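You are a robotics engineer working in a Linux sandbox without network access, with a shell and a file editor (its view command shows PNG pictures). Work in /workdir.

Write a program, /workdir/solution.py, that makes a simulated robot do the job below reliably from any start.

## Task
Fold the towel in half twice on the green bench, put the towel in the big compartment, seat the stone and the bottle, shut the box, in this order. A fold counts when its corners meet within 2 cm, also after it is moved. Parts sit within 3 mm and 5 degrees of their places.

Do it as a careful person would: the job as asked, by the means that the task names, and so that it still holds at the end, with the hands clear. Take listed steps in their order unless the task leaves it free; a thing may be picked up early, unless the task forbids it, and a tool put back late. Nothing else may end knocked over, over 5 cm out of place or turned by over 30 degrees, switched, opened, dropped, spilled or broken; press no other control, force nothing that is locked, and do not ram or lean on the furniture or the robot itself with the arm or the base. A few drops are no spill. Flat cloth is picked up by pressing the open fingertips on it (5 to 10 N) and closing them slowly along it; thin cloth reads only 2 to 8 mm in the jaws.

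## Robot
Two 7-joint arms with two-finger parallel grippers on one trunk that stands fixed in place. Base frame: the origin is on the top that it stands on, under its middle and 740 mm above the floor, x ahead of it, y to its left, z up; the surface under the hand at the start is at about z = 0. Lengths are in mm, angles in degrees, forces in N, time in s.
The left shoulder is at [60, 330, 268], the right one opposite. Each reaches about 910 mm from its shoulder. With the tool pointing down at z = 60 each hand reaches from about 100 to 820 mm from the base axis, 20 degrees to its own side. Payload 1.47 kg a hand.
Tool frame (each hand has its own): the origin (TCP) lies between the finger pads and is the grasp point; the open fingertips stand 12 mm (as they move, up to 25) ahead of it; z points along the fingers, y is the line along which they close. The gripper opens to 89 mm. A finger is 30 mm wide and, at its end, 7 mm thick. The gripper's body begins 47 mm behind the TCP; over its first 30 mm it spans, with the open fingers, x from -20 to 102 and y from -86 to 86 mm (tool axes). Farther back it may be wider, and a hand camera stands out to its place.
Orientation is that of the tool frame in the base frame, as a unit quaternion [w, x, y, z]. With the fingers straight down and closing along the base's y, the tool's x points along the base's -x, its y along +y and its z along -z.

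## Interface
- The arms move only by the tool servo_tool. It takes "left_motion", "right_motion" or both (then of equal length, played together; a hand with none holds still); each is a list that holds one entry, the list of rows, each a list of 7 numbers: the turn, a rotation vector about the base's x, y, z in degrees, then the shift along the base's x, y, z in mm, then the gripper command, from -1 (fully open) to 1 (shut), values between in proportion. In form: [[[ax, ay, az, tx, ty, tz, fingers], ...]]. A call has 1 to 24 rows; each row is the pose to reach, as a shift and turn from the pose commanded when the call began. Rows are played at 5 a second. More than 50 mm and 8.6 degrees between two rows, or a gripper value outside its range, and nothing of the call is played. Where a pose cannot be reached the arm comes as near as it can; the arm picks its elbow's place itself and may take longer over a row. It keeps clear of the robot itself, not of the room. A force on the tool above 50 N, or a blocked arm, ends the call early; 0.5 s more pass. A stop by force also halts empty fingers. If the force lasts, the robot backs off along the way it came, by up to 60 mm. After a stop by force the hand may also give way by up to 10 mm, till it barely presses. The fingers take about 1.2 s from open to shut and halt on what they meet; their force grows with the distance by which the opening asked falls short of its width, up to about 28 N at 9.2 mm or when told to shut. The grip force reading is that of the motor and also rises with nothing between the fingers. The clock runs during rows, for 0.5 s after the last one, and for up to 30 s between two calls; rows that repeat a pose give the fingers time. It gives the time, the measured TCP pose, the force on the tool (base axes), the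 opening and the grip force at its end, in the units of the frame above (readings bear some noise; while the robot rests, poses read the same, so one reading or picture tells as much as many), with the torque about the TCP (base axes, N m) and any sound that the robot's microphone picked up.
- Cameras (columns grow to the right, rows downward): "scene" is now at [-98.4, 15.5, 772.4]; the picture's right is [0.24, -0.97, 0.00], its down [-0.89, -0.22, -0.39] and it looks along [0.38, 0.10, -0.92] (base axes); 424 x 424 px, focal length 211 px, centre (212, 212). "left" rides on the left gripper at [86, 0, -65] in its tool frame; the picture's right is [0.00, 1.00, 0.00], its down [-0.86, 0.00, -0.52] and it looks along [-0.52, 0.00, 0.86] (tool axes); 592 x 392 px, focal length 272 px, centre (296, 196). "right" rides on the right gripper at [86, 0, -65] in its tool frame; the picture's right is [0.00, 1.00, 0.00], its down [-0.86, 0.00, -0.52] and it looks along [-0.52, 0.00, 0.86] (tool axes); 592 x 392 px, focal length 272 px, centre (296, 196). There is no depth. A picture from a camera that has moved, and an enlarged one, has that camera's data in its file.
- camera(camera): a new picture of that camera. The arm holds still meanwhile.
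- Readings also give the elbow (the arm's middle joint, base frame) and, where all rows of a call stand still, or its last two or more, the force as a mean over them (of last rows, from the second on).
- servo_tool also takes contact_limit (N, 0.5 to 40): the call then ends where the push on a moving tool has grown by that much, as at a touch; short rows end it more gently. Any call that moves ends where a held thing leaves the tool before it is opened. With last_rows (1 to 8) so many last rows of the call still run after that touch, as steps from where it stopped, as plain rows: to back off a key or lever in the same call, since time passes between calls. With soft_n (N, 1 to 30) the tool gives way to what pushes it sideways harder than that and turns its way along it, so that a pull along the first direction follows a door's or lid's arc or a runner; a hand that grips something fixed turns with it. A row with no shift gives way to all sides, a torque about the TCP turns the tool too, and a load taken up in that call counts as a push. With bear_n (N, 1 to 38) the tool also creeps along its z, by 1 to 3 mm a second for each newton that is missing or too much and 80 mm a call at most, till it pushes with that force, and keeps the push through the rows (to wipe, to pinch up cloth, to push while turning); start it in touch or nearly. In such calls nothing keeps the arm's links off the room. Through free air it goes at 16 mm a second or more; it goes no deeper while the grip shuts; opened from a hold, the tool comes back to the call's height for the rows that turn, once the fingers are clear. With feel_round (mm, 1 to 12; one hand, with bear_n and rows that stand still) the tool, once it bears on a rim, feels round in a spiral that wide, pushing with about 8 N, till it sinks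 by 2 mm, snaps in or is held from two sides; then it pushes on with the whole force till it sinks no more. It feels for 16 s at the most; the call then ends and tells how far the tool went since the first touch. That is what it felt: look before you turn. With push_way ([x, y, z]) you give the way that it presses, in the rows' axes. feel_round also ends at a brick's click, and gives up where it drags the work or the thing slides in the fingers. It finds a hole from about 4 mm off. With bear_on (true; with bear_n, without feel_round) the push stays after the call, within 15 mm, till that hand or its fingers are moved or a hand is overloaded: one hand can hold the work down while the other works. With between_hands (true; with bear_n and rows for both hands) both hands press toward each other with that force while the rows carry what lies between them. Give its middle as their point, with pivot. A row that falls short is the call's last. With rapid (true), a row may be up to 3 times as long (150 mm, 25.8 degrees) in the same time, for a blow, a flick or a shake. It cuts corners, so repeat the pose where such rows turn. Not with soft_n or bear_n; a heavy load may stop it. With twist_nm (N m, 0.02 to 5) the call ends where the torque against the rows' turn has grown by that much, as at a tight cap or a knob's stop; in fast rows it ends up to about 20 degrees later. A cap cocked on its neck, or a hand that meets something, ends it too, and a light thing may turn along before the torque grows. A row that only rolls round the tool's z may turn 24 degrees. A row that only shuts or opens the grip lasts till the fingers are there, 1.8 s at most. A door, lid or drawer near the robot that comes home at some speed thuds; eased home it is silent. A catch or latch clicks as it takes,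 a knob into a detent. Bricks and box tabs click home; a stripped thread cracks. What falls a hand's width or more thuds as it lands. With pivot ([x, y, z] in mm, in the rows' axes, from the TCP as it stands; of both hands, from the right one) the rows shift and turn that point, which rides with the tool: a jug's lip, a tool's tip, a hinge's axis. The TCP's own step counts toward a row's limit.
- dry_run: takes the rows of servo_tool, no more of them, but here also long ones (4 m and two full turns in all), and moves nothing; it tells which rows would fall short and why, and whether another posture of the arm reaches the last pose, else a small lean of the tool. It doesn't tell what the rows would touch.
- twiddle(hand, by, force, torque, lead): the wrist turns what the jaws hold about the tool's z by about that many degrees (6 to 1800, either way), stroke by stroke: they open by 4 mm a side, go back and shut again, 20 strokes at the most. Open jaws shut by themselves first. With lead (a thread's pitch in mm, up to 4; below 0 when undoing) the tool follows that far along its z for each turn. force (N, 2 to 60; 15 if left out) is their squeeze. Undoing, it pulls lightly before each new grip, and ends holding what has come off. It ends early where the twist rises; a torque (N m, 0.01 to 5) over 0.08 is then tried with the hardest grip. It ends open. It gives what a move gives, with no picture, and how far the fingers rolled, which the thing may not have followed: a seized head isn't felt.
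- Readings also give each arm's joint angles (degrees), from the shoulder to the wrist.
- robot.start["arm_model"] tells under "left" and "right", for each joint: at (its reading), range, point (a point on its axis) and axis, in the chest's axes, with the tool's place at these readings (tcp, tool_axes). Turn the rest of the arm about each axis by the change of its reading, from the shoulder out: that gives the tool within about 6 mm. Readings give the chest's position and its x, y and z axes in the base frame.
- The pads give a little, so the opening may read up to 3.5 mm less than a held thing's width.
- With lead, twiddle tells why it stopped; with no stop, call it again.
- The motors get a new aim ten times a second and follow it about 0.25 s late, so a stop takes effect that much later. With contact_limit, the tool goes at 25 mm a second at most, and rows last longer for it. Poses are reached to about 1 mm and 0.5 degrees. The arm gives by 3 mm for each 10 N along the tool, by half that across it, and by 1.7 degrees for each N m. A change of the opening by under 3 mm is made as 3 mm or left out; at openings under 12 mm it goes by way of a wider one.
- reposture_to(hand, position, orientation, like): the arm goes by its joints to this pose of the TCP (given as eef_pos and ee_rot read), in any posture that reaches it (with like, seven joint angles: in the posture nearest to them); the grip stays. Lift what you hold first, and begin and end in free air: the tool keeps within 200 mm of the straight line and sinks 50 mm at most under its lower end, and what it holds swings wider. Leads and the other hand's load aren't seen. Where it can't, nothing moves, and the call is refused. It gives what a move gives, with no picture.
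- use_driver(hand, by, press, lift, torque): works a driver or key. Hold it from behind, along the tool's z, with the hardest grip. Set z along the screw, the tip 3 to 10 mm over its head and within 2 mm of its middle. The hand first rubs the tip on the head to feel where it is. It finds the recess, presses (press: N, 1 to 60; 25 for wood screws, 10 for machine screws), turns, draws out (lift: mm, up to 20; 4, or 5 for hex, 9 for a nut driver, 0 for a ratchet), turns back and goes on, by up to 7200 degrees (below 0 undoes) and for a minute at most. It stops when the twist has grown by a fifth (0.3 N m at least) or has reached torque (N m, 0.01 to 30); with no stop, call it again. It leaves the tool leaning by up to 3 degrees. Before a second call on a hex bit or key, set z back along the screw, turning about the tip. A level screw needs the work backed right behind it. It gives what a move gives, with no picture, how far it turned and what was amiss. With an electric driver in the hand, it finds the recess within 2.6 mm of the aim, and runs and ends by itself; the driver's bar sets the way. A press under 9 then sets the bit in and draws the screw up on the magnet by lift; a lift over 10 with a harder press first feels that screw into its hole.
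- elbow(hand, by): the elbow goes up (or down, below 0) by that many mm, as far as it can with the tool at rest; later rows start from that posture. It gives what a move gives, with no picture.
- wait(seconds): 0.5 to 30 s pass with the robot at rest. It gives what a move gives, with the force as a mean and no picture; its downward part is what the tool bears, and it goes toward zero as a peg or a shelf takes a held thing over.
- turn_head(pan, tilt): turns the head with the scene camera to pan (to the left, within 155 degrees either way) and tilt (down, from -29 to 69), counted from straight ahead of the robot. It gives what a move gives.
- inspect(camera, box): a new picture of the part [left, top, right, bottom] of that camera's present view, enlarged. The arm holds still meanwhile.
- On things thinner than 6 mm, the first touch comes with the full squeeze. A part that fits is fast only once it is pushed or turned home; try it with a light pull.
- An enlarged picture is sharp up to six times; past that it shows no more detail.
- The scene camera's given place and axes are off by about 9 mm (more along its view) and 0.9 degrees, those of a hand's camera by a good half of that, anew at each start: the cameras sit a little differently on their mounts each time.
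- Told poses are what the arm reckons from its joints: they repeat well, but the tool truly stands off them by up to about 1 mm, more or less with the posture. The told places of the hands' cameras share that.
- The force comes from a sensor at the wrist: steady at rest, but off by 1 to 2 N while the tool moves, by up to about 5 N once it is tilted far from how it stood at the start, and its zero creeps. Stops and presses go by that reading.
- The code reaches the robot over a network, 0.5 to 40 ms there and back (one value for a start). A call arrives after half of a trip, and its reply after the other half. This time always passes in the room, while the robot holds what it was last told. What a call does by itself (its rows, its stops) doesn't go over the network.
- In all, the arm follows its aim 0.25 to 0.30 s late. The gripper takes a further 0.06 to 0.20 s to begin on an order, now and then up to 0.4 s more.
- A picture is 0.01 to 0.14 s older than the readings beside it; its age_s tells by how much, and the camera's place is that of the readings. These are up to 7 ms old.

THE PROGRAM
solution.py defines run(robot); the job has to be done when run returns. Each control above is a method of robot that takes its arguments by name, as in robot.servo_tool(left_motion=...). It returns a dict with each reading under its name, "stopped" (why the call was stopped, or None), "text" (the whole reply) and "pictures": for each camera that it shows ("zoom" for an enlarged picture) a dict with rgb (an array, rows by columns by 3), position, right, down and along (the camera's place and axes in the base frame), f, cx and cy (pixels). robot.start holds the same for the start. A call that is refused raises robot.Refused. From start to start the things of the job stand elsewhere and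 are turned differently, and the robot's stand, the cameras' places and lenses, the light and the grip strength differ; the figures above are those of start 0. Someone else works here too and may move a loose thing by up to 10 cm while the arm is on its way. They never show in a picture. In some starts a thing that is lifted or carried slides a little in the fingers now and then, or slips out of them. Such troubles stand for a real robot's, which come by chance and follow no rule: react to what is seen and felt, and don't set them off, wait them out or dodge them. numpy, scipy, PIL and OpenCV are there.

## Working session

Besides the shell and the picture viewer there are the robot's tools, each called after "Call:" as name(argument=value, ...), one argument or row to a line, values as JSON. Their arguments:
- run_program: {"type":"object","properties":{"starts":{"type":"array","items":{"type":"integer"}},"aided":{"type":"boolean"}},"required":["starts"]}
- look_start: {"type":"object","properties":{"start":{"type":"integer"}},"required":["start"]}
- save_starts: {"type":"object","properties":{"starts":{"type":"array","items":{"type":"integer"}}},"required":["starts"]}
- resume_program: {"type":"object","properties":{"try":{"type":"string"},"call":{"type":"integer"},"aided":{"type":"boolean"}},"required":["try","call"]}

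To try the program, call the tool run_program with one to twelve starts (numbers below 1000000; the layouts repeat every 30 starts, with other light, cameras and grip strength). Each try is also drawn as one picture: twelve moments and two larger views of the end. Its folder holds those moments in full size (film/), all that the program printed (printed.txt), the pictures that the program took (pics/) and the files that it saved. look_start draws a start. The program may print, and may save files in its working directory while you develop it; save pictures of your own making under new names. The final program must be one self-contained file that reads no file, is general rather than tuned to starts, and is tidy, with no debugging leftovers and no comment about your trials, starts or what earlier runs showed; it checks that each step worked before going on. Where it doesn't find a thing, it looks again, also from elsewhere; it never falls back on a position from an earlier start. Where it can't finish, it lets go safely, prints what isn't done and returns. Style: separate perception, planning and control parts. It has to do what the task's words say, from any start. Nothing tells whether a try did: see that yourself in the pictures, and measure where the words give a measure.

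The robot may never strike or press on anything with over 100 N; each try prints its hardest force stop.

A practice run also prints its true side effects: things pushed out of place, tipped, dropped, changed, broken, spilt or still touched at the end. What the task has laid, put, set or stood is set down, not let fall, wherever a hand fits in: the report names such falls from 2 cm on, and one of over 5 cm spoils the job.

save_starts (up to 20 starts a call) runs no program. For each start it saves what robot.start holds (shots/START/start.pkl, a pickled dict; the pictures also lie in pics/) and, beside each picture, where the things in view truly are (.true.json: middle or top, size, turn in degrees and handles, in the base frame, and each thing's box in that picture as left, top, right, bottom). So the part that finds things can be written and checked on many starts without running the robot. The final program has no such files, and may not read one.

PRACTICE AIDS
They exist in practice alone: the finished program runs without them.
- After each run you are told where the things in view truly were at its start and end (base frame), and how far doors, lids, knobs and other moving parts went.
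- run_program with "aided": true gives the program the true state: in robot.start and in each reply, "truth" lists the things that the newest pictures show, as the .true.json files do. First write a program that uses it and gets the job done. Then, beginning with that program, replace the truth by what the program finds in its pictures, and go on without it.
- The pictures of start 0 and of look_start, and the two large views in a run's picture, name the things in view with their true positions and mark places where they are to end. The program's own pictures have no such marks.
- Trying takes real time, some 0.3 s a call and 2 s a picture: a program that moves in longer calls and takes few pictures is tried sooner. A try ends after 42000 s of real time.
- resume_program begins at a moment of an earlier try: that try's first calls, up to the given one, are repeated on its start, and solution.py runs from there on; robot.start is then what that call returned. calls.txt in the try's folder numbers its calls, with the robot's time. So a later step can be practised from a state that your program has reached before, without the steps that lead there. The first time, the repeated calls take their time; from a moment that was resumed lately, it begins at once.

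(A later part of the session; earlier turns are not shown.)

View /workdir/dev/m.png

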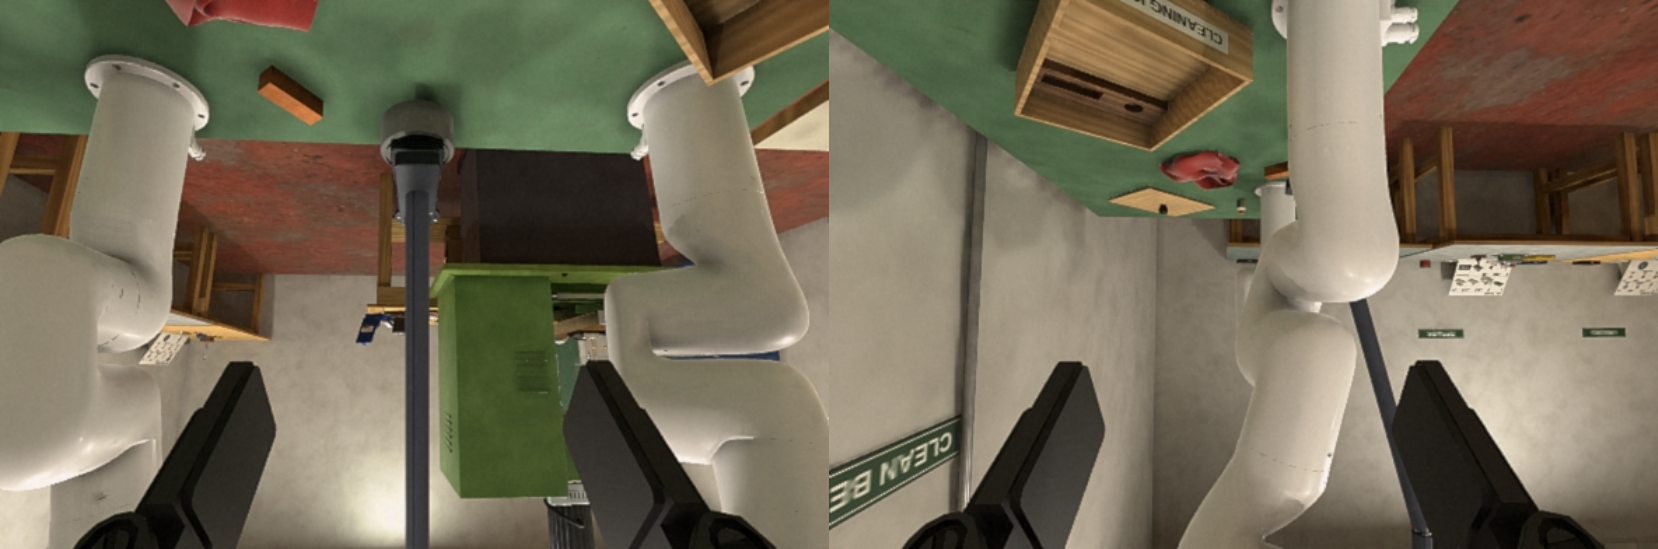

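```bash
cd /workdir; cat > dev/colors.py <<'E'
import sys; sys.path.insert(0,'/workdir/src')
from a_head import *
import json,pickle
np.set_printoptions(precision=2,suppress=True,linewidth=200)
def proj(p,P):
    d=np.asarray(P,float)-p['position']; z=d@p['along']
    return np.stack([p['cx']+p['f']*(d@p['right'])/z,p['cy']+p['f']*(d@p['down'])/z],-1)
def feat(rgb):
    l=np.log(rgb.astype(float)+4); return np.stack([l[...,0]-l[...,1],l[...,1]-l[...,2],l.mean(-1)],-1)
for s in range(20):
    d=pickle.load(open(f'shots/{s}/start.pkl','rb'))
    for cam in ['scene','left','right']:
        p=d['pictures'][cam]; th={t['name']:t for t in json.load(open(f'shots/{s}/pics/000_{cam}.true.json'))['things']}
        F=feat(p['rgb']); g=F[(F[...,0]<-0.2)&(F[...,1]>0.05)&(F[...,1]<0.45)&(F[...,2]>3.6)]
        if len(g)<500: continue
        out=f'{s:2d} {cam:5s} bench {np.median(g,0)} sd {g.std(0)[:2]}'
        for n in ['towel','oilstone','kit box lid']:
            if n in th and 'box' in th[n]:
                b=th[n]['box']; f=F[b[1]:b[3],b[0]:b[2]].reshape(-1,3); f=f[f[:,0]>0.12]
                if len(f)>30: out+=f' {n[:5]} {np.median(f,0)}'
        print(out)
E
python3 dev/colors.py
```

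```text
 0 scene bench [-0.33  0.25  4.48] sd [0.03 0.03] towel [0.79 0.08 4.31] oilst [0.36 0.43 4.84] kit b [0.14 0.31 5.  ]
 0 left  bench [-0.33  0.24  4.7 ] sd [0.02 0.02] kit b [0.13 0.32 5.1 ]
 0 right bench [-0.33  0.29  4.25] sd [0.02 0.02] kit b [0.15 0.35 4.83]
 1 scene bench [-0.29  0.24  4.35] sd [0.02 0.02] towel [0.78 0.04 4.07] oilst [0.39 0.43 4.64] kit b [0.19 0.32 4.67]
 1 left  bench [-0.26  0.25  4.55] sd [0.02 0.02] towel [0.95 0.07 4.13] kit b [0.2  0.32 4.99]
 1 right bench [-0.23  0.25  4.72] sd [0.01 0.01] towel [0.93 0.09 4.43] kit b [0.21 0.33 4.99]
 2 scene bench [-0.29  0.21  4.44] sd [0.02 0.03] towel [0.83 0.04 4.28] oilst [0.36 0.37 4.83] kit b [0.17 0.28 5.04]
 2 left  bench [-0.28  0.2   4.81] sd [0.02 0.01] towel [0.8  0.03 4.52] oilst [0.4  0.42 4.97]
 2 right bench [-0.32  0.19  4.78] sd [0.02 0.01] towel [0.8  0.01 4.49] oilst [0.38 0.41 4.93]
 3 scene bench [-0.3   0.26  4.57] sd [0.04 0.04] towel [0.75 0.09 4.44] oilst [0.36 0.44 4.89] kit b [0.15 0.32 5.08]
 3 left  bench [-0.28  0.25  5.05] sd [0.02 0.01] towel [0.84 0.1  4.73] oilst [0.36 0.46 5.13]
 3 right bench [-0.31  0.23  5.  ] sd [0.02 0.01] towel [0.78 0.07 4.59] oilst [0.34 0.44 5.14] kit b [0.12 0.33 5.31]
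 4 scene bench [-0.37  0.26  4.41] sd [0.05 0.04] towel [0.73 0.1  4.24] oilst [0.3  0.46 4.79]
 4 left  bench [-0.32  0.26  4.85] sd [0.02 0.01] oilst [0.35 0.5  4.99]
 4 right bench [-0.21  0.34  4.68] sd [0.01 0.02] oilst [0.48 0.61 4.3 ] kit b [0.23 0.4  5.07]
 5 scene bench [-0.27  0.28  4.47] sd [0.03 0.04] towel [0.8  0.12 4.25] oilst [0.38 0.44 4.81] kit b [0.18 0.34 5.08]
 5 left  bench [-0.24  0.33  4.88] sd [0.02 0.01] oilst [0.46 0.62 4.25]
 5 right bench [-0.25  0.27  5.06] sd [0.02 0.01] oilst [0.39 0.49 5.13] kit b [0.15 0.36 5.33]
 6 scene bench [-0.25  0.32  4.57] sd [0.04 0.04] towel [0.85 0.16 4.5 ] oilst [0.35 0.48 4.97] kit b [0.19 0.36 5.22]
 6 left  bench [-0.22  0.33  4.82] sd [0.01 0.02] towel [0.9  0.18 4.6 ] oilst [0.39 0.53 5.  ]
 6 right bench [-0.22  0.33  4.98] sd [0.01 0.01] towel [0.85 0.17 4.71] oilst [0.39 0.55 5.09] kit b [0.2  0.41 5.19]
 7 scene bench [-0.25  0.33  4.35] sd [0.02 0.03] towel [0.86 0.16 4.13] oilst [0.39 0.48 4.65] kit b [0.22 0.4  4.69]
 7 left  bench [-0.27  0.33  4.54] sd [0.02 0.02] kit b [0.2  0.4  4.92]
 7 right bench [-0.23  0.35  4.49] sd [0.01 0.02]
 8 scene bench [-0.26  0.24  4.73] sd [0.02 0.02] towel [0.86 0.08 4.58] oilst [0.35 0.43 5.09] kit b [0.14 0.31 5.33]
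 8 left  bench [-0.27  0.23  5.07] sd [0.01 0.01] oilst [0.32 0.42 5.19] kit b [0.13 0.38 4.62]
 8 right bench [-0.29  0.18  4.97] sd [0.02 0.01] kit b [0.15 0.27 5.2 ]
 9 scene bench [-0.25  0.28  4.44] sd [0.03 0.04] towel [0.83 0.13 4.16] oilst [0.41 0.46 4.81] kit b [0.19 0.33 5.09]
 9 left  bench [-0.24  0.29  4.97] sd [0.01 0.01] towel [0.84 0.13 4.64] oilst [0.42 0.61 4.39]
 9 right bench [-0.22  0.29  5.01] sd [0.01 0.01] towel [0.82 0.13 4.68] oilst [0.34 0.5  5.15] kit b [0.15 0.38 5.32]
10 scene bench [-0.24  0.3   4.44] sd [0.03 0.04] towel [0.83 0.13 4.3 ] oilst [0.42 0.45 4.82] kit b [0.21 0.35 5.03]
10 left  bench [-0.28  0.27  4.71] sd [0.01 0.01] towel [0.85 0.1  4.45]
10 right bench [-0.26  0.27  4.78] sd [0.02 0.02] towel [0.71 0.1  4.48] oilst [0.43 0.5  4.92] kit b [0.18 0.34 5.18]
11 scene bench [-0.29  0.22  4.3 ] sd [0.03 0.02] towel [0.73 0.02 4.12] oilst [0.37 0.39 4.6 ] kit b [0.18 0.29 4.82]
11 left  bench [-0.31  0.23  4.32] sd [0.03 0.03] towel [0.8  0.04 4.13] kit b [0.18 0.3  4.81]
11 right bench [-0.34  0.19  4.53] sd [0.02 0.02]
12 scene bench [-0.28  0.28  4.56] sd [0.03 0.03] towel [0.8  0.12 4.49] oilst [0.37 0.46 4.89] kit b [0.17 0.35 5.04]
12 left  bench [-0.25  0.3   4.84] sd [0.01 0.01] towel [0.89 0.15 4.56]
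12 right bench [-0.24  0.29  4.79] sd [0.02 0.02] towel [0.68 0.14 4.37] oilst [0.45 0.55 4.84] kit b [0.19 0.37 5.15]
13 scene bench [-0.28  0.28  4.37] sd [0.03 0.03] towel [0.79 0.1  4.23] oilst [0.41 0.5  4.39] kit b [0.2  0.37 4.48]
13 left  bench [-0.3   0.27  4.47] sd [0.02 0.02] oilst [0.45 0.54 4.32] kit b [0.2  0.39 4.46]
13 right bench [-0.3   0.27  4.55] sd [0.02 0.02] towel [0.84 0.1  4.42]
14 scene bench [-0.34  0.26  4.29] sd [0.04 0.03] towel [0.73 0.07 4.08] oilst [0.32 0.43 4.55] kit b [0.15 0.36 4.43]
14 left  bench [-0.33  0.25  4.34] sd [0.02 0.02] towel [0.56 0.07 4.07] kit b [0.16 0.35 4.55]
14 right bench [-0.32  0.28  4.43] sd [0.02 0.02]
15 scene bench [-0.29  0.28  4.21] sd [0.03 0.03] towel [0.86 0.12 4.07] oilst [0.32 0.42 4.64] kit b [0.16 0.32 4.87]
15 left  bench [-0.22  0.3   4.82] sd [0.01 0.02] towel [0.94 0.15 4.55] oilst [0.47 0.54 4.97] kit b [0.19 0.39 4.5 ]
15 right bench [-0.25  0.28  4.88] sd [0.02 0.01] oilst [0.42 0.65 4.03] kit b [0.17 0.36 5.31]
16 scene bench [-0.24  0.28  4.42] sd [0.03 0.04] towel [0.78 0.12 4.35] oilst [0.39 0.42 4.89]
16 left  bench [-0.25  0.26  4.86] sd [0.02 0.01] towel [0.86 0.11 4.7 ] oilst [0.44 0.49 5.02]
16 right bench [-0.33  0.22  4.64] sd [0.02 0.02] towel [0.81 0.05 4.24] oilst [0.39 0.47 4.75] kit b [0.14 0.31 5.01]
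17 scene bench [-0.29  0.26  4.4 ] sd [0.02 0.02] towel [0.76 0.07 4.15] oilst [0.43 0.48 4.18] kit b [0.18 0.32 4.86]
17 left  bench [-0.3   0.22  4.56] sd [0.02 0.01] towel [0.86 0.04 4.13] kit b [0.16 0.28 5.06]
17 right bench [-0.26  0.27  4.54] sd [0.02 0.02]
18 scene bench [-0.25  0.28  4.5 ] sd [0.03 0.03] towel [0.82 0.12 4.34] oilst [0.38 0.45 4.84]
18 left  bench [-0.27  0.26  4.8 ] sd [0.01 0.01] towel [0.87 0.1  4.53] oilst [0.41 0.49 4.97]
18 right bench [-0.25  0.24  4.92] sd [0.02 0.01] towel [0.74 0.06 4.61] oilst [0.43 0.48 4.97] kit b [0.18 0.32 5.24]
19 scene bench [-0.28  0.27  4.32] sd [0.02 0.02] towel [0.81 0.09 4.1 ] oilst [0.44 0.47 4.58] kit b [0.2  0.35 4.58]
19 left  bench [-0.27  0.28  4.65] sd [0.02 0.02] towel [0.92 0.11 4.4 ] kit b [0.2  0.37 4.75]
19 right bench [-0.27  0.27  4.6 ] sd [0.02 0.02] towel [0.9  0.12 4.21]
```

```bash
cd /workdir; cat > src/b_view.py <<'E'


# ======================================================================================
# Perception: cameras and colours
# ======================================================================================

class View:
    """One picture with its camera. `mount` corrects the told camera pose: a shift and a turn in its own axes."""

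    def __init__(self, name, picture, mount, bench_tint=None):
        self.name = name
        self.rgb = np.asarray(picture["rgb"], np.float32)
        self.focal = float(picture["f"])
        self.middle = np.array([picture["cx"], picture["cy"]], float) - 0.5
        axes = np.array([picture["right"], picture["down"], picture["along"]], float).T
        self.told = Pose(np.array(picture["position"], float), Rotation.from_matrix(axes).as_matrix())
        self.correct(mount)
        logs = np.log(cv2.GaussianBlur(self.rgb, (0, 0), 0.6) + 4.0)
        colours = np.stack([logs[..., 0] - logs[..., 1], logs[..., 1] - logs[..., 2], logs.mean(-1)], -1)
        self.bench_tint = self._bench_tint(colours, bench_tint)
        self.colours = colours - self.bench_tint

    @staticmethod
    def _bench_tint(colours, earlier):
        green = (colours[..., 0] < -0.15) & (colours[..., 1] > 0.08) & (colours[..., 1] < 0.45) & (colours[..., 2] > 3.5)
        if green.mean() > 0.03:
            return np.median(colours[green], axis=0)
        return np.array([-0.28, 0.27, 4.6], np.float32) if earlier is None else earlier

    def correct(self, mount):
        self.pose = Pose(self.told.outward(mount[:3]), self.told.axes @ turn_matrix(mount[3:]))

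    def project(self, points):
        local = self.pose.inward(points)
        depth = np.where(local[..., 2:] > 1.0, local[..., 2:], 1e-3)
        return self.middle + self.focal * local[..., :2] / depth

    def rays(self, pixels):
        flat = (np.asarray(pixels, float) - self.middle) / self.focal
        return unit(np.concatenate([flat, np.ones(flat.shape[:-1] + (1,))], -1) @ self.pose.axes.T)

    def on_plane(self, pixels, z):
        rays = self.rays(pixels)
        return self.pose.point + rays * (z - self.pose.point[2]) / np.minimum(rays[..., 2:], -1e-3)

    def holds(self, pixels, border=1.0):
        size = np.array(self.rgb.shape[1::-1]) - 1
        return ((pixels >= border) & (pixels <= size - border)).all(-1)

    def sample(self, image, pixels, outside=0.0):
        pixels = np.clip(pixels, -1e4, 1e4).astype(np.float32)
        sheet = pixels.reshape(-1, pixels.shape[-2], 2)
        values = cv2.remap(np.asarray(image, np.float32), sheet, None, cv2.INTER_LINEAR,
                           borderMode=cv2.BORDER_CONSTANT, borderValue=(outside,) * 3)
        return values.reshape(pixels.shape[:-1] + np.shape(image)[2:])

    def pixel_size(self, point):
        return self.pose.inward(point)[..., 2] / self.focal

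    def material(self, name):
        """Mask of a material, told by its colour against that of the bench top."""
        red, yellow, light = np.moveaxis(self.colours, -1, 0)
        if name == "bench":
            return (red < 0.14) & (np.abs(yellow) < 0.2)
        if name == "towel":
            return (red > 0.42) & (yellow < -0.04 + 0.1 * (red - 0.9).clip(0)) & (light > -1.7)
        if name == "wood":
            return (red > 0.3) & (red < 0.62) & (yellow > -0.02) & (light > -1.0)
        if name == "stone":
            return (red > 0.58) & (yellow > 0.09) & (light > -1.2)
        if name == "dark":
            return (light < -0.75) & (red > 0.1) & (red < 0.5)
        return (red > 0.14) & (red < 0.44) & (yellow < 0.03) & (light > -0.1)


class Grid:
    """Square cells on a level plane, for looking at the bench from straight above."""

    def __init__(self, centre, half_size, cell):
        self.cell = cell
        self.origin = np.asarray(centre, float)[:2] - half_size
        counts = np.ceil(2 * np.broadcast_to(half_size, 2) / cell).astype(int) + 1
        self.points = self.place(np.stack(np.meshgrid(np.arange(counts[0]), np.arange(counts[1])), -1))

    def place(self, cells):
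        return self.origin + np.asarray(cells, float) * self.cell

    def cells(self, points):
        return (np.asarray(points, float)[..., :2] - self.origin) / self.cell

    def show(self, view, image, z, outside=0.0):
        return view.sample(image, view.project(at_height(self.points, z)), outside)

    def read(self, image, points, outside=0.0):
        cells = self.cells(points)
        return ndimage.map_coordinates(np.asarray(image, float), [cells[..., 1], cells[..., 0]], order=1, cval=outside)
E
cat > src/e_arm.py <<'E'


# ======================================================================================
# Planning: the arms and the room
# ======================================================================================

SHOULDER = {"left": np.array([60.0, 330.0, 268.0]), "right": np.array([60.0, -330.0, 268.0])}
JOINT_SIGNS = {"left": np.array([-1, 1, -1, 1, -1, 1, -1]), "right": np.ones(7)}
JOINT_LOW = np.array([-175, -116, -175, -3, -175, -95, -175])
JOINT_HIGH = np.array([175, 118, 175, 181, 175, 178, 175])
LINKS = np.array([[0, 0, 0], [0, 0, 0], [52.5, 0, 293], [-77.5, 0, 342.5], [0, 0, 0], [-76, 0, 97], [0, 0, 150]])
FULL_OPENING = 89.0
# Spheres round the links: joint, place in that joint's axes, radius.
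ARM_SPHERES = [(1, (0, 55, 0), 55), (1, (0, -55, 0), 55), (1, (0, 0, 100), 80), (1, (0, 0, 200), 58),
               (2, (52, 50, 293), 50), (2, (52, -50, 293), 50), (2, (15, 0, 260), 58),
               (3, (-77, 0, 60), 58), (3, (-77, 0, 150), 48), (3, (-77, 0, 240), 55),
               (5, (0, 35, 0), 44), (5, (0, -35, 0), 44), (5, (-76, 0, 0), 42), (5, (-76, 0, 60), 42),
               (6, (0, 14, 30), 40), (6, (0, -14, 30), 40), (6, (0, 25, 76), 29), (6, (0, -25, 76), 29),
               (6, (-86, 0, 85), 22), (6, (42, 0, 53), 22), (6, (0, 0, 125), 20), (6, (0, 0, 158), 17)]
SPHERE_JOINTS = np.array([sphere[0] for sphere in ARM_SPHERES])
SPHERE_PLACES = np.array([sphere[1] for sphere in ARM_SPHERES], float)
SPHERE_RADII = np.array([sphere[2] for sphere in ARM_SPHERES], float)
BEYOND_ELBOW = SPHERE_JOINTS >= 3
# The fixed parts of the robot, as upright or leaning rods: foot, head, radius.
POSTS = [((60, 330, 0), (60, 330, 268), 50), ((60, -330, 0), (60, -330, 268), 50),
         ((0, 0, 0), (0, 0, 30), 46), ((0, 0, 60), (-162, 0, 730), 24)]
FEET = [(np.array([60.0, 330.0]), 64.0), (np.array([60.0, -330.0]), 64.0), (np.array([0.0, 0.0]), 46.0),
        (np.array([-15.0, 330.0]), 25.0), (np.array([-15.0, -330.0]), 25.0)]


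def tip_length(opening):
    """How far the fingertips stand ahead of the tool's origin."""
    return 25.0 - 13.0 * (max(opening - 20.0, 0.0) / 69.0) ** 2


def gripper_points(opening):
    """Points on the skin of the fingers, their linkage, the gripper's body and its camera, in tool axes."""
    tip, half = tip_length(opening), opening / 2
    side = [(14, half + 6, tip), (15, half + 12.5, tip - 10), (15, half + 12.5, tip - 28), (15, half + 15, tip - 45),
            (12, half + 30, tip - 54), (12, 50 + 0.4 * opening, -38), (26, 50, -47), (26, 0, -47)]
    points = [(x * sx, y * sy, z) for x, y, z in side for sx in (-1, 0, 1) for sy in (-1, 1)]
    return np.array(points + [(x, y, -49) for x in (70, 102) for y in (-16, 16)], float)


def arm_chain(hand, joints):
    """Origins and axes of the seven joints, and the tool's pose, for any array of postures."""
    joints = np.asarray(joints, float)
    origin, frame = np.broadcast_to(SHOULDER[hand], joints.shape[:-1] + (3,)), np.eye(3)
    origins, frames = [], []
    for index in range(7):
        frame = frame @ turn(2 - index % 2, joints[..., index])
        origins.append(origin)
        frames.append(frame)
        origin = origin + frame @ LINKS[index]
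    return np.stack(origins, -2), np.stack(frames, -3), Pose(origin, frame * [-1, -1, 1])


def arm_spheres(hand, joints):
    origins, frames, _ = arm_chain(hand, joints)
    return origins[..., SPHERE_JOINTS, :] + (frames[..., SPHERE_JOINTS, :, :] @ SPHERE_PLACES[..., None])[..., 0]


def upright_posture(hand, pose):
    """Joint angles with the elbow straight up for any array of poses; NaN where the arm is too short."""
    point = np.asarray(pose.point, float)
    ahead = np.broadcast_to(pose.axes[..., 2], point.shape)
    flange = point - 247.0 * ahead - SHOULDER[hand]
    upper, lower = norm(LINKS[2]), norm(LINKS[3])
    forearm = flange * [1, 1, 0]
    with np.errstate(invalid="ignore"):
        for last in [False] * 7 + [True]:
            wrist = flange - 76.0 * unit(forearm - ahead * (forearm * ahead).sum(-1, keepdims=True))
            span = norm(wrist)
            cosines = np.stack([(upper ** 2 + span ** 2 - lower ** 2) / (2 * upper * span),
                                (lower ** 2 + span ** 2 - upper ** 2) / (2 * lower * span)])
            bends = np.degrees(np.arccos(cosines if last else cosines.clip(-1, 1)))
            slope = np.degrees(np.arctan2(norm(wrist[..., :2]), wrist[..., 2]))
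            swing, lift, reach = heading(wrist), slope - bends[0] - 10.16, slope + bends[1] + 12.75
            frame = turn(2, swing) @ turn(1, reach)
            forearm = frame[..., 2]
        rest = np.swapaxes(frame, -1, -2) @ (pose.axes * [-1, -1, 1])
        return np.stack([swing, lift, 0 * swing, reach - lift, heading(rest[..., 2]),
                         np.degrees(np.arccos(rest[..., 2, 2].clip(-1, 1))), heading(rest[..., 2, :] * [-1, 1, 1])], -1)


def follow(hand, joints, poses):
    """The postures that the arm goes through along rows: it moves its joints as little as it can."""
    joints, postures = np.array(joints, float), []
    for pose in poses:
        for _ in range(3):
            origins, frames, tool = arm_chain(hand, joints)
            axes = np.array([frames[index][:, 2 - index % 2] for index in range(7)])
            jacobian = np.vstack([np.cross(axes, tool.point - origins).T / 1000, axes.T])
            error = np.r_[(pose.point - tool.point) / 1000, np.radians(turn_vector(pose.axes @ tool.axes.T))]
            step = jacobian.T @ np.linalg.solve(jacobian @ jacobian.T + 1e-5 * np.eye(6), error)
            joints = joints + np.degrees(step.clip(-0.3, 0.3))
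        reached = norm(arm_chain(hand, joints)[2].point - pose.point) < 3.0
        postures.append(joints if reached else joints * np.nan)
    return np.array(postures)


def joint_slack(joints):
    return np.nan_to_num(np.minimum(joints - JOINT_LOW, JOINT_HIGH - joints).min(-1), nan=-90.0)


def arms_gap(left_joints, right_joints):
    left, right = arm_spheres("left", left_joints), arm_spheres("right", right_joints)
    gaps = norm(left[..., :, None, :] - right[..., None, :, :]) - SPHERE_RADII[:, None] - SPHERE_RADII
    return np.nan_to_num(gaps.min((-1, -2)), nan=-99.0)


def room_gap(hand, joints, walls):
    """Least distance of the arm from the walls (point, inward normal) and from the robot's fixed parts."""
    spheres = arm_spheres(hand, joints)
    gaps = [((spheres[..., :2] - point) @ normal - SPHERE_RADII).min(-1) for point, normal in walls]
    for foot, head, radius in POSTS:
        rod = np.subtract(head, foot)
        own = norm(np.subtract(head, SHOULDER[hand])) < 1
        chosen = SPHERE_JOINTS >= 5 if own else SPHERE_JOINTS >= 0
        offsets = spheres[..., chosen, :] - foot
        along = (offsets @ rod / (rod @ rod)).clip(0, 1)[..., None]
        gaps.append((norm(offsets - along * rod) - radius - SPHERE_RADII[chosen]).min(-1))
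    return np.nan_to_num(np.min(gaps, axis=0), nan=-99.0)


def things_gap(pose, opening, things):
    """Least distance of the gripper from the things on the bench, which are upright prisms."""
    points = pose.point[..., None, :] + gripper_points(opening) @ np.swapaxes(pose.axes, -1, -2)
    gap = np.full(points.shape[:-2], 999.0)
    for thing in things:
        gap = np.minimum(gap, np.maximum(thing.distance(points), points[..., 2] - thing.height).min(-1))
    return gap


def straight(start, goal, step=45.0, count=None):
    """Poses on the straight way from `start` (left out) to `goal`."""
    shift, twist = goal.point - start.point, turn_vector(goal.axes @ start.axes.T)
    count = count or int(max(1, np.ceil(norm(shift) / step), np.ceil(norm(twist) / 8.0)))
    return [Pose(start.point + shift * part, turn_matrix(twist * part) @ start.axes)
            for part in np.arange(1, count + 1) / count]


def stack(poses):
    return Pose(np.array([pose.point for pose in poses]), np.array([pose.axes for pose in poses]))
E
cat > src/h_control.py <<'E'


# ======================================================================================
# Control
# ======================================================================================

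class Slipped(Trouble):
    """What a hand held has left it."""


class Arms:
    """Moves the arms and keeps the last readings and the commanded poses."""

    ROWS_PER_CALL = 21

    def __init__(self, robot):
        self.robot = robot
        self.reply = robot.start
        self.aim = {hand: self.pose(hand) for hand in HANDS}
        self.opening = {hand: min(self.width(hand) + 0.1, FULL_OPENING) for hand in HANDS}

    def pose(self, hand):
        w, x, y, z = self.reply[f"{hand}_ee_rot"]
        return Pose(np.array(self.reply[f"{hand}_eef_pos"], float), Rotation.from_quat([x, y, z, w]).as_matrix())

    def joints(self, hand):
        return np.array(self.reply[f"{hand}_joint angles"], float) * JOINT_SIGNS[hand]

    def width(self, hand):
        return float(self.reply[f"{hand}_grip_width"])

    def force(self, hand):
        return np.array(self.reply[f"{hand}_wrist_force"], float)

    def _rows(self, hand, poses, openings):
        aim = self.aim[hand]
        return [[[float(value) for value in (*turn_vector(pose.axes @ aim.axes.T), *(pose.point - aim.point),
                                             np.clip(1 - 2 * opening / FULL_OPENING, -1, 1))]
                 for pose, opening in zip(poses, openings)]]

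    def play(self, paths, openings=None, **options):
        """Plays a list of poses for each given hand. Returns whether a touch that was asked for ended it."""
        count = max(len(path) for path in paths.values())
        paths = {hand: list(path) + [path[-1]] * (count - len(path)) for hand, path in paths.items()}
        grips = {hand: np.broadcast_to((openings or self.opening)[hand], count) for hand in paths}
        for first in range(0, count, self.ROWS_PER_CALL):
            part = slice(first, first + self.ROWS_PER_CALL)
            motions = {f"{hand}_motion": self._rows(hand, paths[hand][part], grips[hand][part]) for hand in paths}
            try:
                self.reply = self.robot.servo_tool(**motions, **options)
            except self.robot.Refused as refusal:
                raise Trouble(f"a move was refused: {refusal}")
            stopped = self.reply["stopped"] or ""
            fell_short = "out of reach" in self.reply["text"]
            for hand in paths:
                self.opening[hand] = float(grips[hand][part][-1])
                goal, pose = paths[hand][part][-1], self.pose(hand)
                lost = stopped or fell_short or "bear_n" in options or "soft_n" in options
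                self.aim[hand] = pose if lost else goal
            if "as much as was asked" in stopped:
                return True
            if stopped or fell_short:
                raise (Slipped if "left the" in stopped or "slip" in stopped else Trouble)(stopped or "out of reach")
        return False

    def move(self, goals, step=45.0, settle=0, **options):
        """Takes the given hands on straight ways to their goals, all arriving together."""
        count = max(len(straight(self.aim[hand], goal, step)) for hand, goal in goals.items())
        return self.play({hand: straight(self.aim[hand], goal, count=count) + [goal] * settle
                          for hand, goal in goals.items()}, **options)

    def shift(self, hand, shift, **options):
        return self.move({hand: self.aim[hand].shifted(shift)}, **options)

    def grip(self, openings, rows=1):
        ramps = {hand: np.linspace(self.opening[hand], opening, rows + 1)[1:] for hand, opening in openings.items()}
        self.play({hand: [self.aim[hand]] * rows for hand in openings}, ramps)

    def reposture(self, hand, joints):
        pose = arm_chain(hand, joints)[2]
        x, y, z, w = Rotation.from_matrix(pose.axes).as_quat()
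        try:
            self.reply = self.robot.reposture_to(hand=hand, position=pose.point.tolist(), orientation=[w, x, y, z],
                                                 like=(joints * JOINT_SIGNS[hand]).tolist())
        except self.robot.Refused as refusal:
            raise Trouble(f"a posture was refused: {refusal}")
        arrived = norm(self.pose(hand).point - pose.point) < 4.0
        self.aim[hand] = pose if arrived else self.pose(hand)
        if self.reply["stopped"] or not arrived:
            raise Trouble(self.reply["stopped"] or "the arm did not reach its posture")

    def wait(self, seconds):
        self.reply = self.robot.wait(seconds=seconds)
E
cat > dev/build.py <<'E'
import glob,sys
src=''.join(open(f).read() for f in sorted(glob.glob('/workdir/src/[a-z]_*.py')))
open('/workdir/dev/lib.py','w').write(src)
if len(sys.argv)>1:
    extra='' if sys.argv[1]=='final' else ''.join('\n\n'+open(f).read() for f in sys.argv[1:])
    open('/workdir/solution.py','w').write(src+extra)
E
python3 dev/build.py; cd dev; python3 - <<'E'
from lib import *
import time,pickle
np.set_printoptions(precision=1,suppress=True,linewidth=200)
rng=np.random.default_rng(0)
N=2000
P=Pose(np.c_[rng.uniform(0,600,N),rng.uniform(-700,300,N),rng.uniform(20,450,N)],tool_axes(rng.uniform(0,360,N),rng.uniform(-35,35,N),rng.uniform(-10,10,N)))
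t=time.time();q=upright_posture('right',P);print(time.time()-t)
T=arm_chain('right',q)[2]; e=norm(T.point-P.point); ok=~np.isnan(e)&(joint_slack(q)>0); print(ok.mean(),np.percentile(e[ok],[50,90,99,100]),np.abs(T.axes-P.axes)[ok].max())
d=pickle.load(open('../shots/1/start.pkl','rb'))
for h in HANDS: print(arm_chain(h,np.array(d[h+'_joint angles'])*JOINT_SIGNS[h])[2].point,d[h+'_eef_pos'])
t=time.time();f=follow('right',q[0],straight(Pose(P.point[0],P.axes[0]),Pose(P.point[0]+[0,0,200],P.axes[0]),10));print(time.time()-t,f[-1])
E
```

```text
0.006009578704833984
0.8685 [  0.    2.3 151.7 152. ] 1.0547118733938987e-15
[386.2 -67.  326.8] [385.9, -67.1, 327.0]
[ 381.8 -515.4  289. ] [381.8, -515.5, 289.1]
0.013620853424072266 [nan nan nan nan nan nan nan]
```

```bash
cd /workdir; python3 - <<'E'
s=open('src/e_arm.py').read()
s=s.replace('''        return np.stack([swing, lift, 0 * swing, reach - lift, heading(rest[..., 2]),
                         np.degrees(np.arccos(rest[..., 2, 2].clip(-1, 1))), heading(rest[..., 2, :] * [-1, 1, 1])], -1)
''','''        joints = np.stack([swing, lift, 0 * swing, reach - lift, heading(rest[..., 2]),
                           np.degrees(np.arccos(rest[..., 2, 2].clip(-1, 1))), heading(rest[..., 2, :] * [-1, 1, 1])], -1)
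        return np.where(norm(arm_chain(hand, joints)[2].point - point)[..., None] < 1.0, joints, np.nan)
''')
open('src/e_arm.py','w').write(s)
E
python3 dev/build.py; cat > dev/truth.py <<'E'
from lib import *
import json
def things_of(s):
    th={}
    for c in ['scene','left','right']:
        for t in json.load(open(f'/workdir/shots/{s}/pics/000_{c}.true.json'))['things']: th[t['name']]=t
    return th
def rect_of(t):
    if 'top' in t: return Rect(np.array(t['top'][:2]),t['yaw'],tuple(t['size']))
    return Rect(np.array(t['centre'][:2]),t['yaw'],tuple(t['size'][:2]),t['size'][2])
E
cd dev; cat > space.py <<'E'
from truth import *
for s in range(20):
    th=things_of(s); bench=rect_of(th['green bench']); box=rect_of(th['cleaning kit box']); lid=rect_of(th['kit box lid'])
    X,Y,A=np.meshgrid(np.arange(120,520,10),np.arange(-400,400,10),np.arange(0,90,7.5),indexing='ij')
    C=np.stack([X,Y],-1).reshape(-1,2);A=A.ravel(); u=direction(A);v=left_of(u)
    t=np.linspace(-150,150,13); loc=np.array([(a,b) for a in t for b in t])
    P=C[:,None]+loc[:,:1]*u[:,None]+loc[:,1:]*v[:,None]
    m=np.minimum(-bench.distance(P).max(1),box.distance(P).min(1))
    for c,r in FEET: m=np.minimum(m,(norm(P-c)-r).min(1))
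    K=C[:,None]+135*np.stack([u+v,-u+v,-u-v,u-v],1)
    ok={h:(norm(K-SHOULDER[h][:2])>210)&(norm(K-SHOULDER[h][:2])<700) for h in HANDS}
    fe=np.zeros(len(C),bool)
    for i in range(4):
        fe|=ok['left'][:,i]&ok['left'][:,(i+1)%4]&ok['right'][:,(i+2)%4]&ok['right'][:,(i+3)%4]&((K[:,i]+K[:,(i+1)%4]-2*C)[:,1]>0)
    m=np.where(fe,m,-99); ml=np.minimum(m,lid.distance(P).min(1))
    i,j=m.argmax(),ml.argmax()
    print(s,'without lid',round(m[i]),C[i],A[i],' with lid',round(ml[j]),C[j],A[j])
E
python3 space.py
```

```text
0 without lid 96 [370 320] 0.0  with lid 3 [410 130] 60.0
1 without lid 140 [340  20] 0.0  with lid 26 [ 430 -310] 7.5
2 without lid 24 [ 200 -130] 67.5  with lid 24 [ 200 -130] 67.5
3 without lid 58 [ 340 -370] 7.5  with lid 42 [ 350 -300] 7.5
4 without lid 46 [ 320 -370] 0.0  with lid 27 [ 320 -240] 82.5
5 without lid 73 [270  10] 7.5  with lid 12 [200  70] 7.5
6 without lid 64 [ 340 -330] 7.5  with lid 13 [ 350 -220] 82.5
7 without lid 116 [380 230] 82.5  with lid 58 [240 120] 30.0
8 without lid 50 [ 330 -360] 7.5  with lid 1 [ 340 -180] 82.5
9 without lid 44 [ 330 -400] 7.5  with lid 20 [ 310 -240] 82.5
10 without lid 28 [ 310 -380] 0.0  with lid 25 [ 320 -180] 82.5
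11 without lid 134 [330 -10] 0.0  with lid 27 [ 430 -220] 0.0
12 without lid 38 [ 260 -140] 67.5  with lid 38 [ 260 -140] 67.5
13 without lid 113 [350  50] 0.0  with lid 44 [410 -10] 7.5
14 without lid 131 [350  40] 0.0  with lid 33 [390 -60] 0.0
15 without lid 43 [ 320 -340] 7.5  with lid 18 [ 270 -200] 45.0
16 without lid 58 [ 340 -360] 7.5  with lid -1 [ 340 -220] 22.5
17 without lid 109 [380 280] 82.5  with lid 69 [410 190] 82.5
18 without lid 56 [ 330 -370] 0.0  with lid 29 [ 330 -220] 82.5
19 without lid 144 [340 -10] 0.0  with lid 105 [ 390 -200] 7.5
```

```bash
cd /workdir; cat > dev/xl2.py <<'E'
"""Experiment helpers on top of lib."""
from lib import *
import time,pickle,os
np.set_printoptions(precision=1,suppress=True,linewidth=200)
KNOWN=('time','left_','right_','chest','head','left joints','right joints')
class X(Arms):
    def __init__(s,r):
        super().__init__(r); s.n=0; s.t0=time.time()
    def say(s,tag,hands=HANDS):
        print(f"[{tag}] t{s.reply['time']} real {time.time()-s.t0:.0f}",*[f"{h[0]}:{s.pose(h).point} F{s.force(h)} w{s.width(h)} g{s.reply[h+'_gripper_force']}" for h in hands],[l for l in s.reply['text'].split('\n') if not l.startswith(KNOWN)])
    def look(s,cam,box=None):
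        r=s.robot.inspect(camera=cam,box=box) if box else s.robot.camera(camera=cam)
        s.truth={t['name']:t for t in r.get('truth',[])}
        return View(cam,r['pictures']['zoom' if box else cam],np.zeros(6))
    def scene(s,c,half=260):
        if not hasattr(s,'sv'): s.sv=s.look('scene')
        px=s.sv.project(at_height(np.array(c)+half*np.array([[1,1],[1,-1],[-1,1],[-1,-1]]),0.)); lo,hi=px.min(0),px.max(0)
        m=(lo+hi)/2; h=(hi-lo).max()/2
        return s.look('scene',[int(m[0]-h),int(m[1]-h),int(m[0]+h),int(m[1]+h)])
    def towel(s,tag=''):
        t=s.truth.get('towel')
        if t: print('   towel',tag,t['own_corners'],'open',t['lies_open'],'top',t['top_z'],{k:v for k,v in t.items() if k not in ('name','centre','corners','own_corners','lies_open','top_z','box')}); return np.array(t['own_corners'])
    def travel(s,h,pose):
        q=upright_posture(h,pose); assert joint_slack(q)>0,(h,pose.point,pose.angles(),q)
        s.reposture(h,q)
    def standby(s,h):
        sg=1 if h=='left' else -1
        s.travel(h,Pose(np.array([400,sg*560.,230]),tool_axes(180+sg*35)))
    def above(s,h,xy,z=380,pitch=20,yaw=None):
        for yw in ([yaw] if yaw is not None else heading(np.array(xy)-SHOULDER[h][:2])+np.array([180,140,220,100,260])):
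            A=tool_axes(yw,pitch); cam=A@[86,0,-65]; al=A@[-.518,0,.855]
            p=at_height(xy,0.)-al*(z/-al[2])-cam
            if joint_slack(upright_posture(h,Pose(p,A)))>3: break
        s.travel(h,Pose(p,A)); return s.look(h)
    def pinch_pose(s,xy,yaw,lean=0,w=40,roll=0):
        A=tool_axes(yaw,lean,roll); return Pose(at_height(xy,15*abs(np.sin(np.radians(lean))))-A[:,2]*tip_length(w),A)
    def pinch(s,goals,w=40,force=7,n=5,hover=True):
        if hover:
            for h,p in goals.items(): s.travel(h,p.shifted(UP*75))
        for h in goals: s.opening[h]=w
        s.move({h:p.shifted(UP*9) for h,p in goals.items()},step=20,settle=2)
        for h,p in goals.items():
            s.move({h:p.shifted(-UP*4)},step=5,contact_limit=3)
            s.play({h:[s.aim[h]]*(n+3)},{h:np.r_[w,np.linspace(w,0,n+1),0]},bear_n=force); s.say('pinch',[h])
            s.shift(h,UP*3)
    def carry(s,fn,n,settle=0):
        P=[fn(u) for u in np.r_[np.arange(1,n+1)/n,np.ones(settle)]]
        s.play({h:[p[h] for p in P] for h in P[0]})
def outline(view,centre,half=330,z=1.5):
    g=Grid(centre,half,1.0); m=g.show(view,view.material('towel'),z)>0.5
    m=cv2.morphologyEx(m.astype(np.uint8),cv2.MORPH_CLOSE,np.ones((3,3),np.uint8))
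    c=max(cv2.findContours(m,cv2.RETR_EXTERNAL,cv2.CHAIN_APPROX_NONE)[0],key=cv2.contourArea)[:,0]
    p=ndimage.gaussian_filter1d(g.place(c),1.5,axis=0,mode='wrap')
    if (p[:,0]*np.roll(p[:,1],-1)-p[:,1]*np.roll(p[:,0],-1)).sum()<0: p=p[::-1]
    return p
def edges_at(p,c,n=60):
    i=norm(p-c[:2]).argmin(); k=np.arange(-15,16); j=(i+k)%len(p)
    sc=norm(p[j]-(p[(j+20)%len(p)]+p[(j-20)%len(p)])/2); i=j[sc.argmax()]
    return p[i],unit(p[(i+n)%len(p)]-p[i]),unit(p[(i-n)%len(p)]-p[i]),i
def yaw_cam(d): return heading(-np.asarray(d))
def pair(m,a,sep,lean):
    u=direction(a); U=at_height(u,0.)
    return {'left':Pose(np.array(m)+U*sep/2,tool_axes(yaw_cam(u),lean)),'right':Pose(np.array(m)-U*sep/2,tool_axes(yaw_cam(-u),lean))}
def pair_to(x,m,a,sep,lean,step=35,settle=0):
    l,r=x.aim['left'].point,x.aim['right'].point; m0=(l+r)/2; a0=heading(l-r); s0=norm((l-r)[:2]); l0=x.aim['left'].angles()[1]; m=np.array(m,float)
    n=int(max(1,np.ceil((norm(m-m0)+abs(np.radians(a-a0))*sep/2+abs(sep-s0)/2)/step),np.ceil(abs(a-a0)/7),np.ceil(abs(lean-l0)/5)))
    x.carry(lambda u:pair(m0+(m-m0)*u,a0+(a-a0)*u,s0+(sep-s0)*u,l0+(lean-l0)*u),n,settle)
E
cat > solution.py <<'E'
import sys; sys.path.insert(0,'/workdir/dev')
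from xl2 import *
def run(robot):
    x=X(robot)
    robot.turn_head(pan=-15,tilt=62)
    x.standby('left')
    v=x.above('right',[330,-150]); K=x.towel()
    p=outline(v,[300,-170]); A,e1,e2,_=edges_at(p,K[3]); print(A,e1,e2)
    e,n=(e1,e2) if e1[1]<e2[1] else (e2,e1)
    A=K[3,:2]
    x.travel('right',Pose(np.array([420,-350,150.]),tool_axes(yaw_cam(e))))
    x.pinch({'left':x.pinch_pose(A+15*e+12*n,yaw_cam(-e),-12)}); x.look('left')
    x.pinch({'right':x.pinch_pose(A+95*e+12*n,yaw_cam(e),-12)}); x.look('right'); x.towel()
    l,r=x.aim['left'].point,x.aim['right'].point; m=(l+r)/2; a=heading(l-r); s=norm((l-r)[:2]); print(m,a,s)
    pair_to(x,[m[0]-50,m[1]-30,250],a,s,-12)
    pair_to(x,[230,-150,400],90,s,-12,settle=3); x.say('hang')
    x.scene([400,-170],350); x.towel(); x.look('left')
    pair_to(x,[230,-150,365],90,s,-12)
    pair_to(x,[530,-150,32],90,s,-12,step=25); x.say('laid')
    x.scene([370,-200]); x.towel()
    x.grip({'left':40,'right':40},3)
    x.move({h:x.aim[h].shifted([-30,60 if h=='left' else -60,90]) for h in HANDS})
    x.standby('left')
    x.above('right',[370,-200],430); x.towel()
E
```

```text
(no output)
```

Call:
run_program(
  starts=[19],
  aided=true,
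)

```text
start 19: the program ran to its end; ended at 53 s after 30 calls; force stops 0; side effects: none; picture: runs/011_start19/film.png
truly, at the start (base frame, mm): towel middle [291.0, -171.0, 14.0], its own corners [[273.0, -173.0, 1.0], [237.0, -217.0, 13.0], [243.0, -240.0, 10.0], [372.0, -79.0, 1.0]], 30% lying open; green bench top [314.0, -164.0, 0.0], turned -87.0 degrees; cleaning kit box middle [255.0, -574.0, 31.0], turned -89.0 degrees; oilstone middle [37.0, 219.0, 13.0], turned 171.0 degrees; dropper bottle middle [377.0, -21.0, 23.0], turned -50.0 degrees; kit box lid middle [258.0, 199.0, 20.0], turned 176.0 degrees
truly, at the end (base frame, mm): towel middle [385.0, -166.0, 11.0], its own corners [[325.0, -82.0, 1.0], [246.0, -214.0, 5.0], [379.0, -270.0, 32.0], [543.0, -90.0, 1.0]], 47% lying open; green bench top [314.0, -164.0, 0.0], turned -87.0 degrees; big compartment top [224.0, -575.0, 6.0], turned -89.0 degrees; cleaning kit box middle [255.0, -574.0, 31.0], turned -89.0 degrees; oilstone middle [37.0, 219.0, 13.0], turned 171.0 degrees; dropper bottle middle [377.0, -21.0, 23.0], turned -50.0 degrees; kit box lid middle [258.0, 199.0, 20.0], turned 176.0 degrees
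   towel  [[273.0, -173.0, 1.0], [237.0, -217.0, 13.0], [243.0, -240.0, 10.0], [372.0, -79.0, 1.0]] open 0.3 top 54.0 {}
[371.8 -84.5] [-1.  -0.2] [ 0.3 -1. ]
[pinch] t20.3 real 23 l:[362.7 -93.8  27.3] F[-2.9 -1.1  6.9] w2.5 g26.7 []
[pinch] t29.0 real 54 r:[ 390.8 -176.8   28.2] F[-1.  -1.1  7.5] w9.4 g22.0 []
   towel  [[273.0, -173.0, 1.0], [238.0, -219.0, 12.0], [248.0, -239.0, 8.0], [361.0, -83.0, 1.0]] open 0.3 top 41.0 {}
[ 376.8 -135.3   30.8] 108.70374697129525 87.62767827575945
[hang] t34.2 real 74 l:[ 230.8 -104.1  397.2] F[ 0.4 -0.1 -0.3] w2.5 g27.3 r:[ 229.6 -193.6  397.2] F[-0.1 -0.2 -1. ] w8.6 g21.6 []
   towel  [[246.0, -82.0, 96.0], [213.0, -204.0, 37.0], [207.0, -223.0, 207.0], [231.0, -95.0, 371.0]] open 0.12 top 387.0 {}
[laid] t39.4 real 92 l:[ 530.9 -105.1   30. ] F[ 0.3 -0.4  0.1] w2.5 g26.6 r:[ 529.5 -194.1   29.2] F[0.  0.3 0.7] w8.6 g21.6 []
   towel  [[325.0, -82.0, 1.0], [246.0, -214.0, 5.0], [378.0, -259.0, 37.0], [531.0, -96.0, 3.0]] open 0.46 top 46.0 {}
   towel  [[325.0, -82.0, 1.0], [246.0, -214.0, 5.0], [379.0, -270.0, 32.0], [543.0, -90.0, 1.0]] open 0.47 top 46.0 {}
```

```bash
cd /workdir; cd runs/011_start19/pics; python3 /workdir/dev/mont.py 3 592x424 $(ls *.png | grep -v 000_ )
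```

```text
(no output)
```

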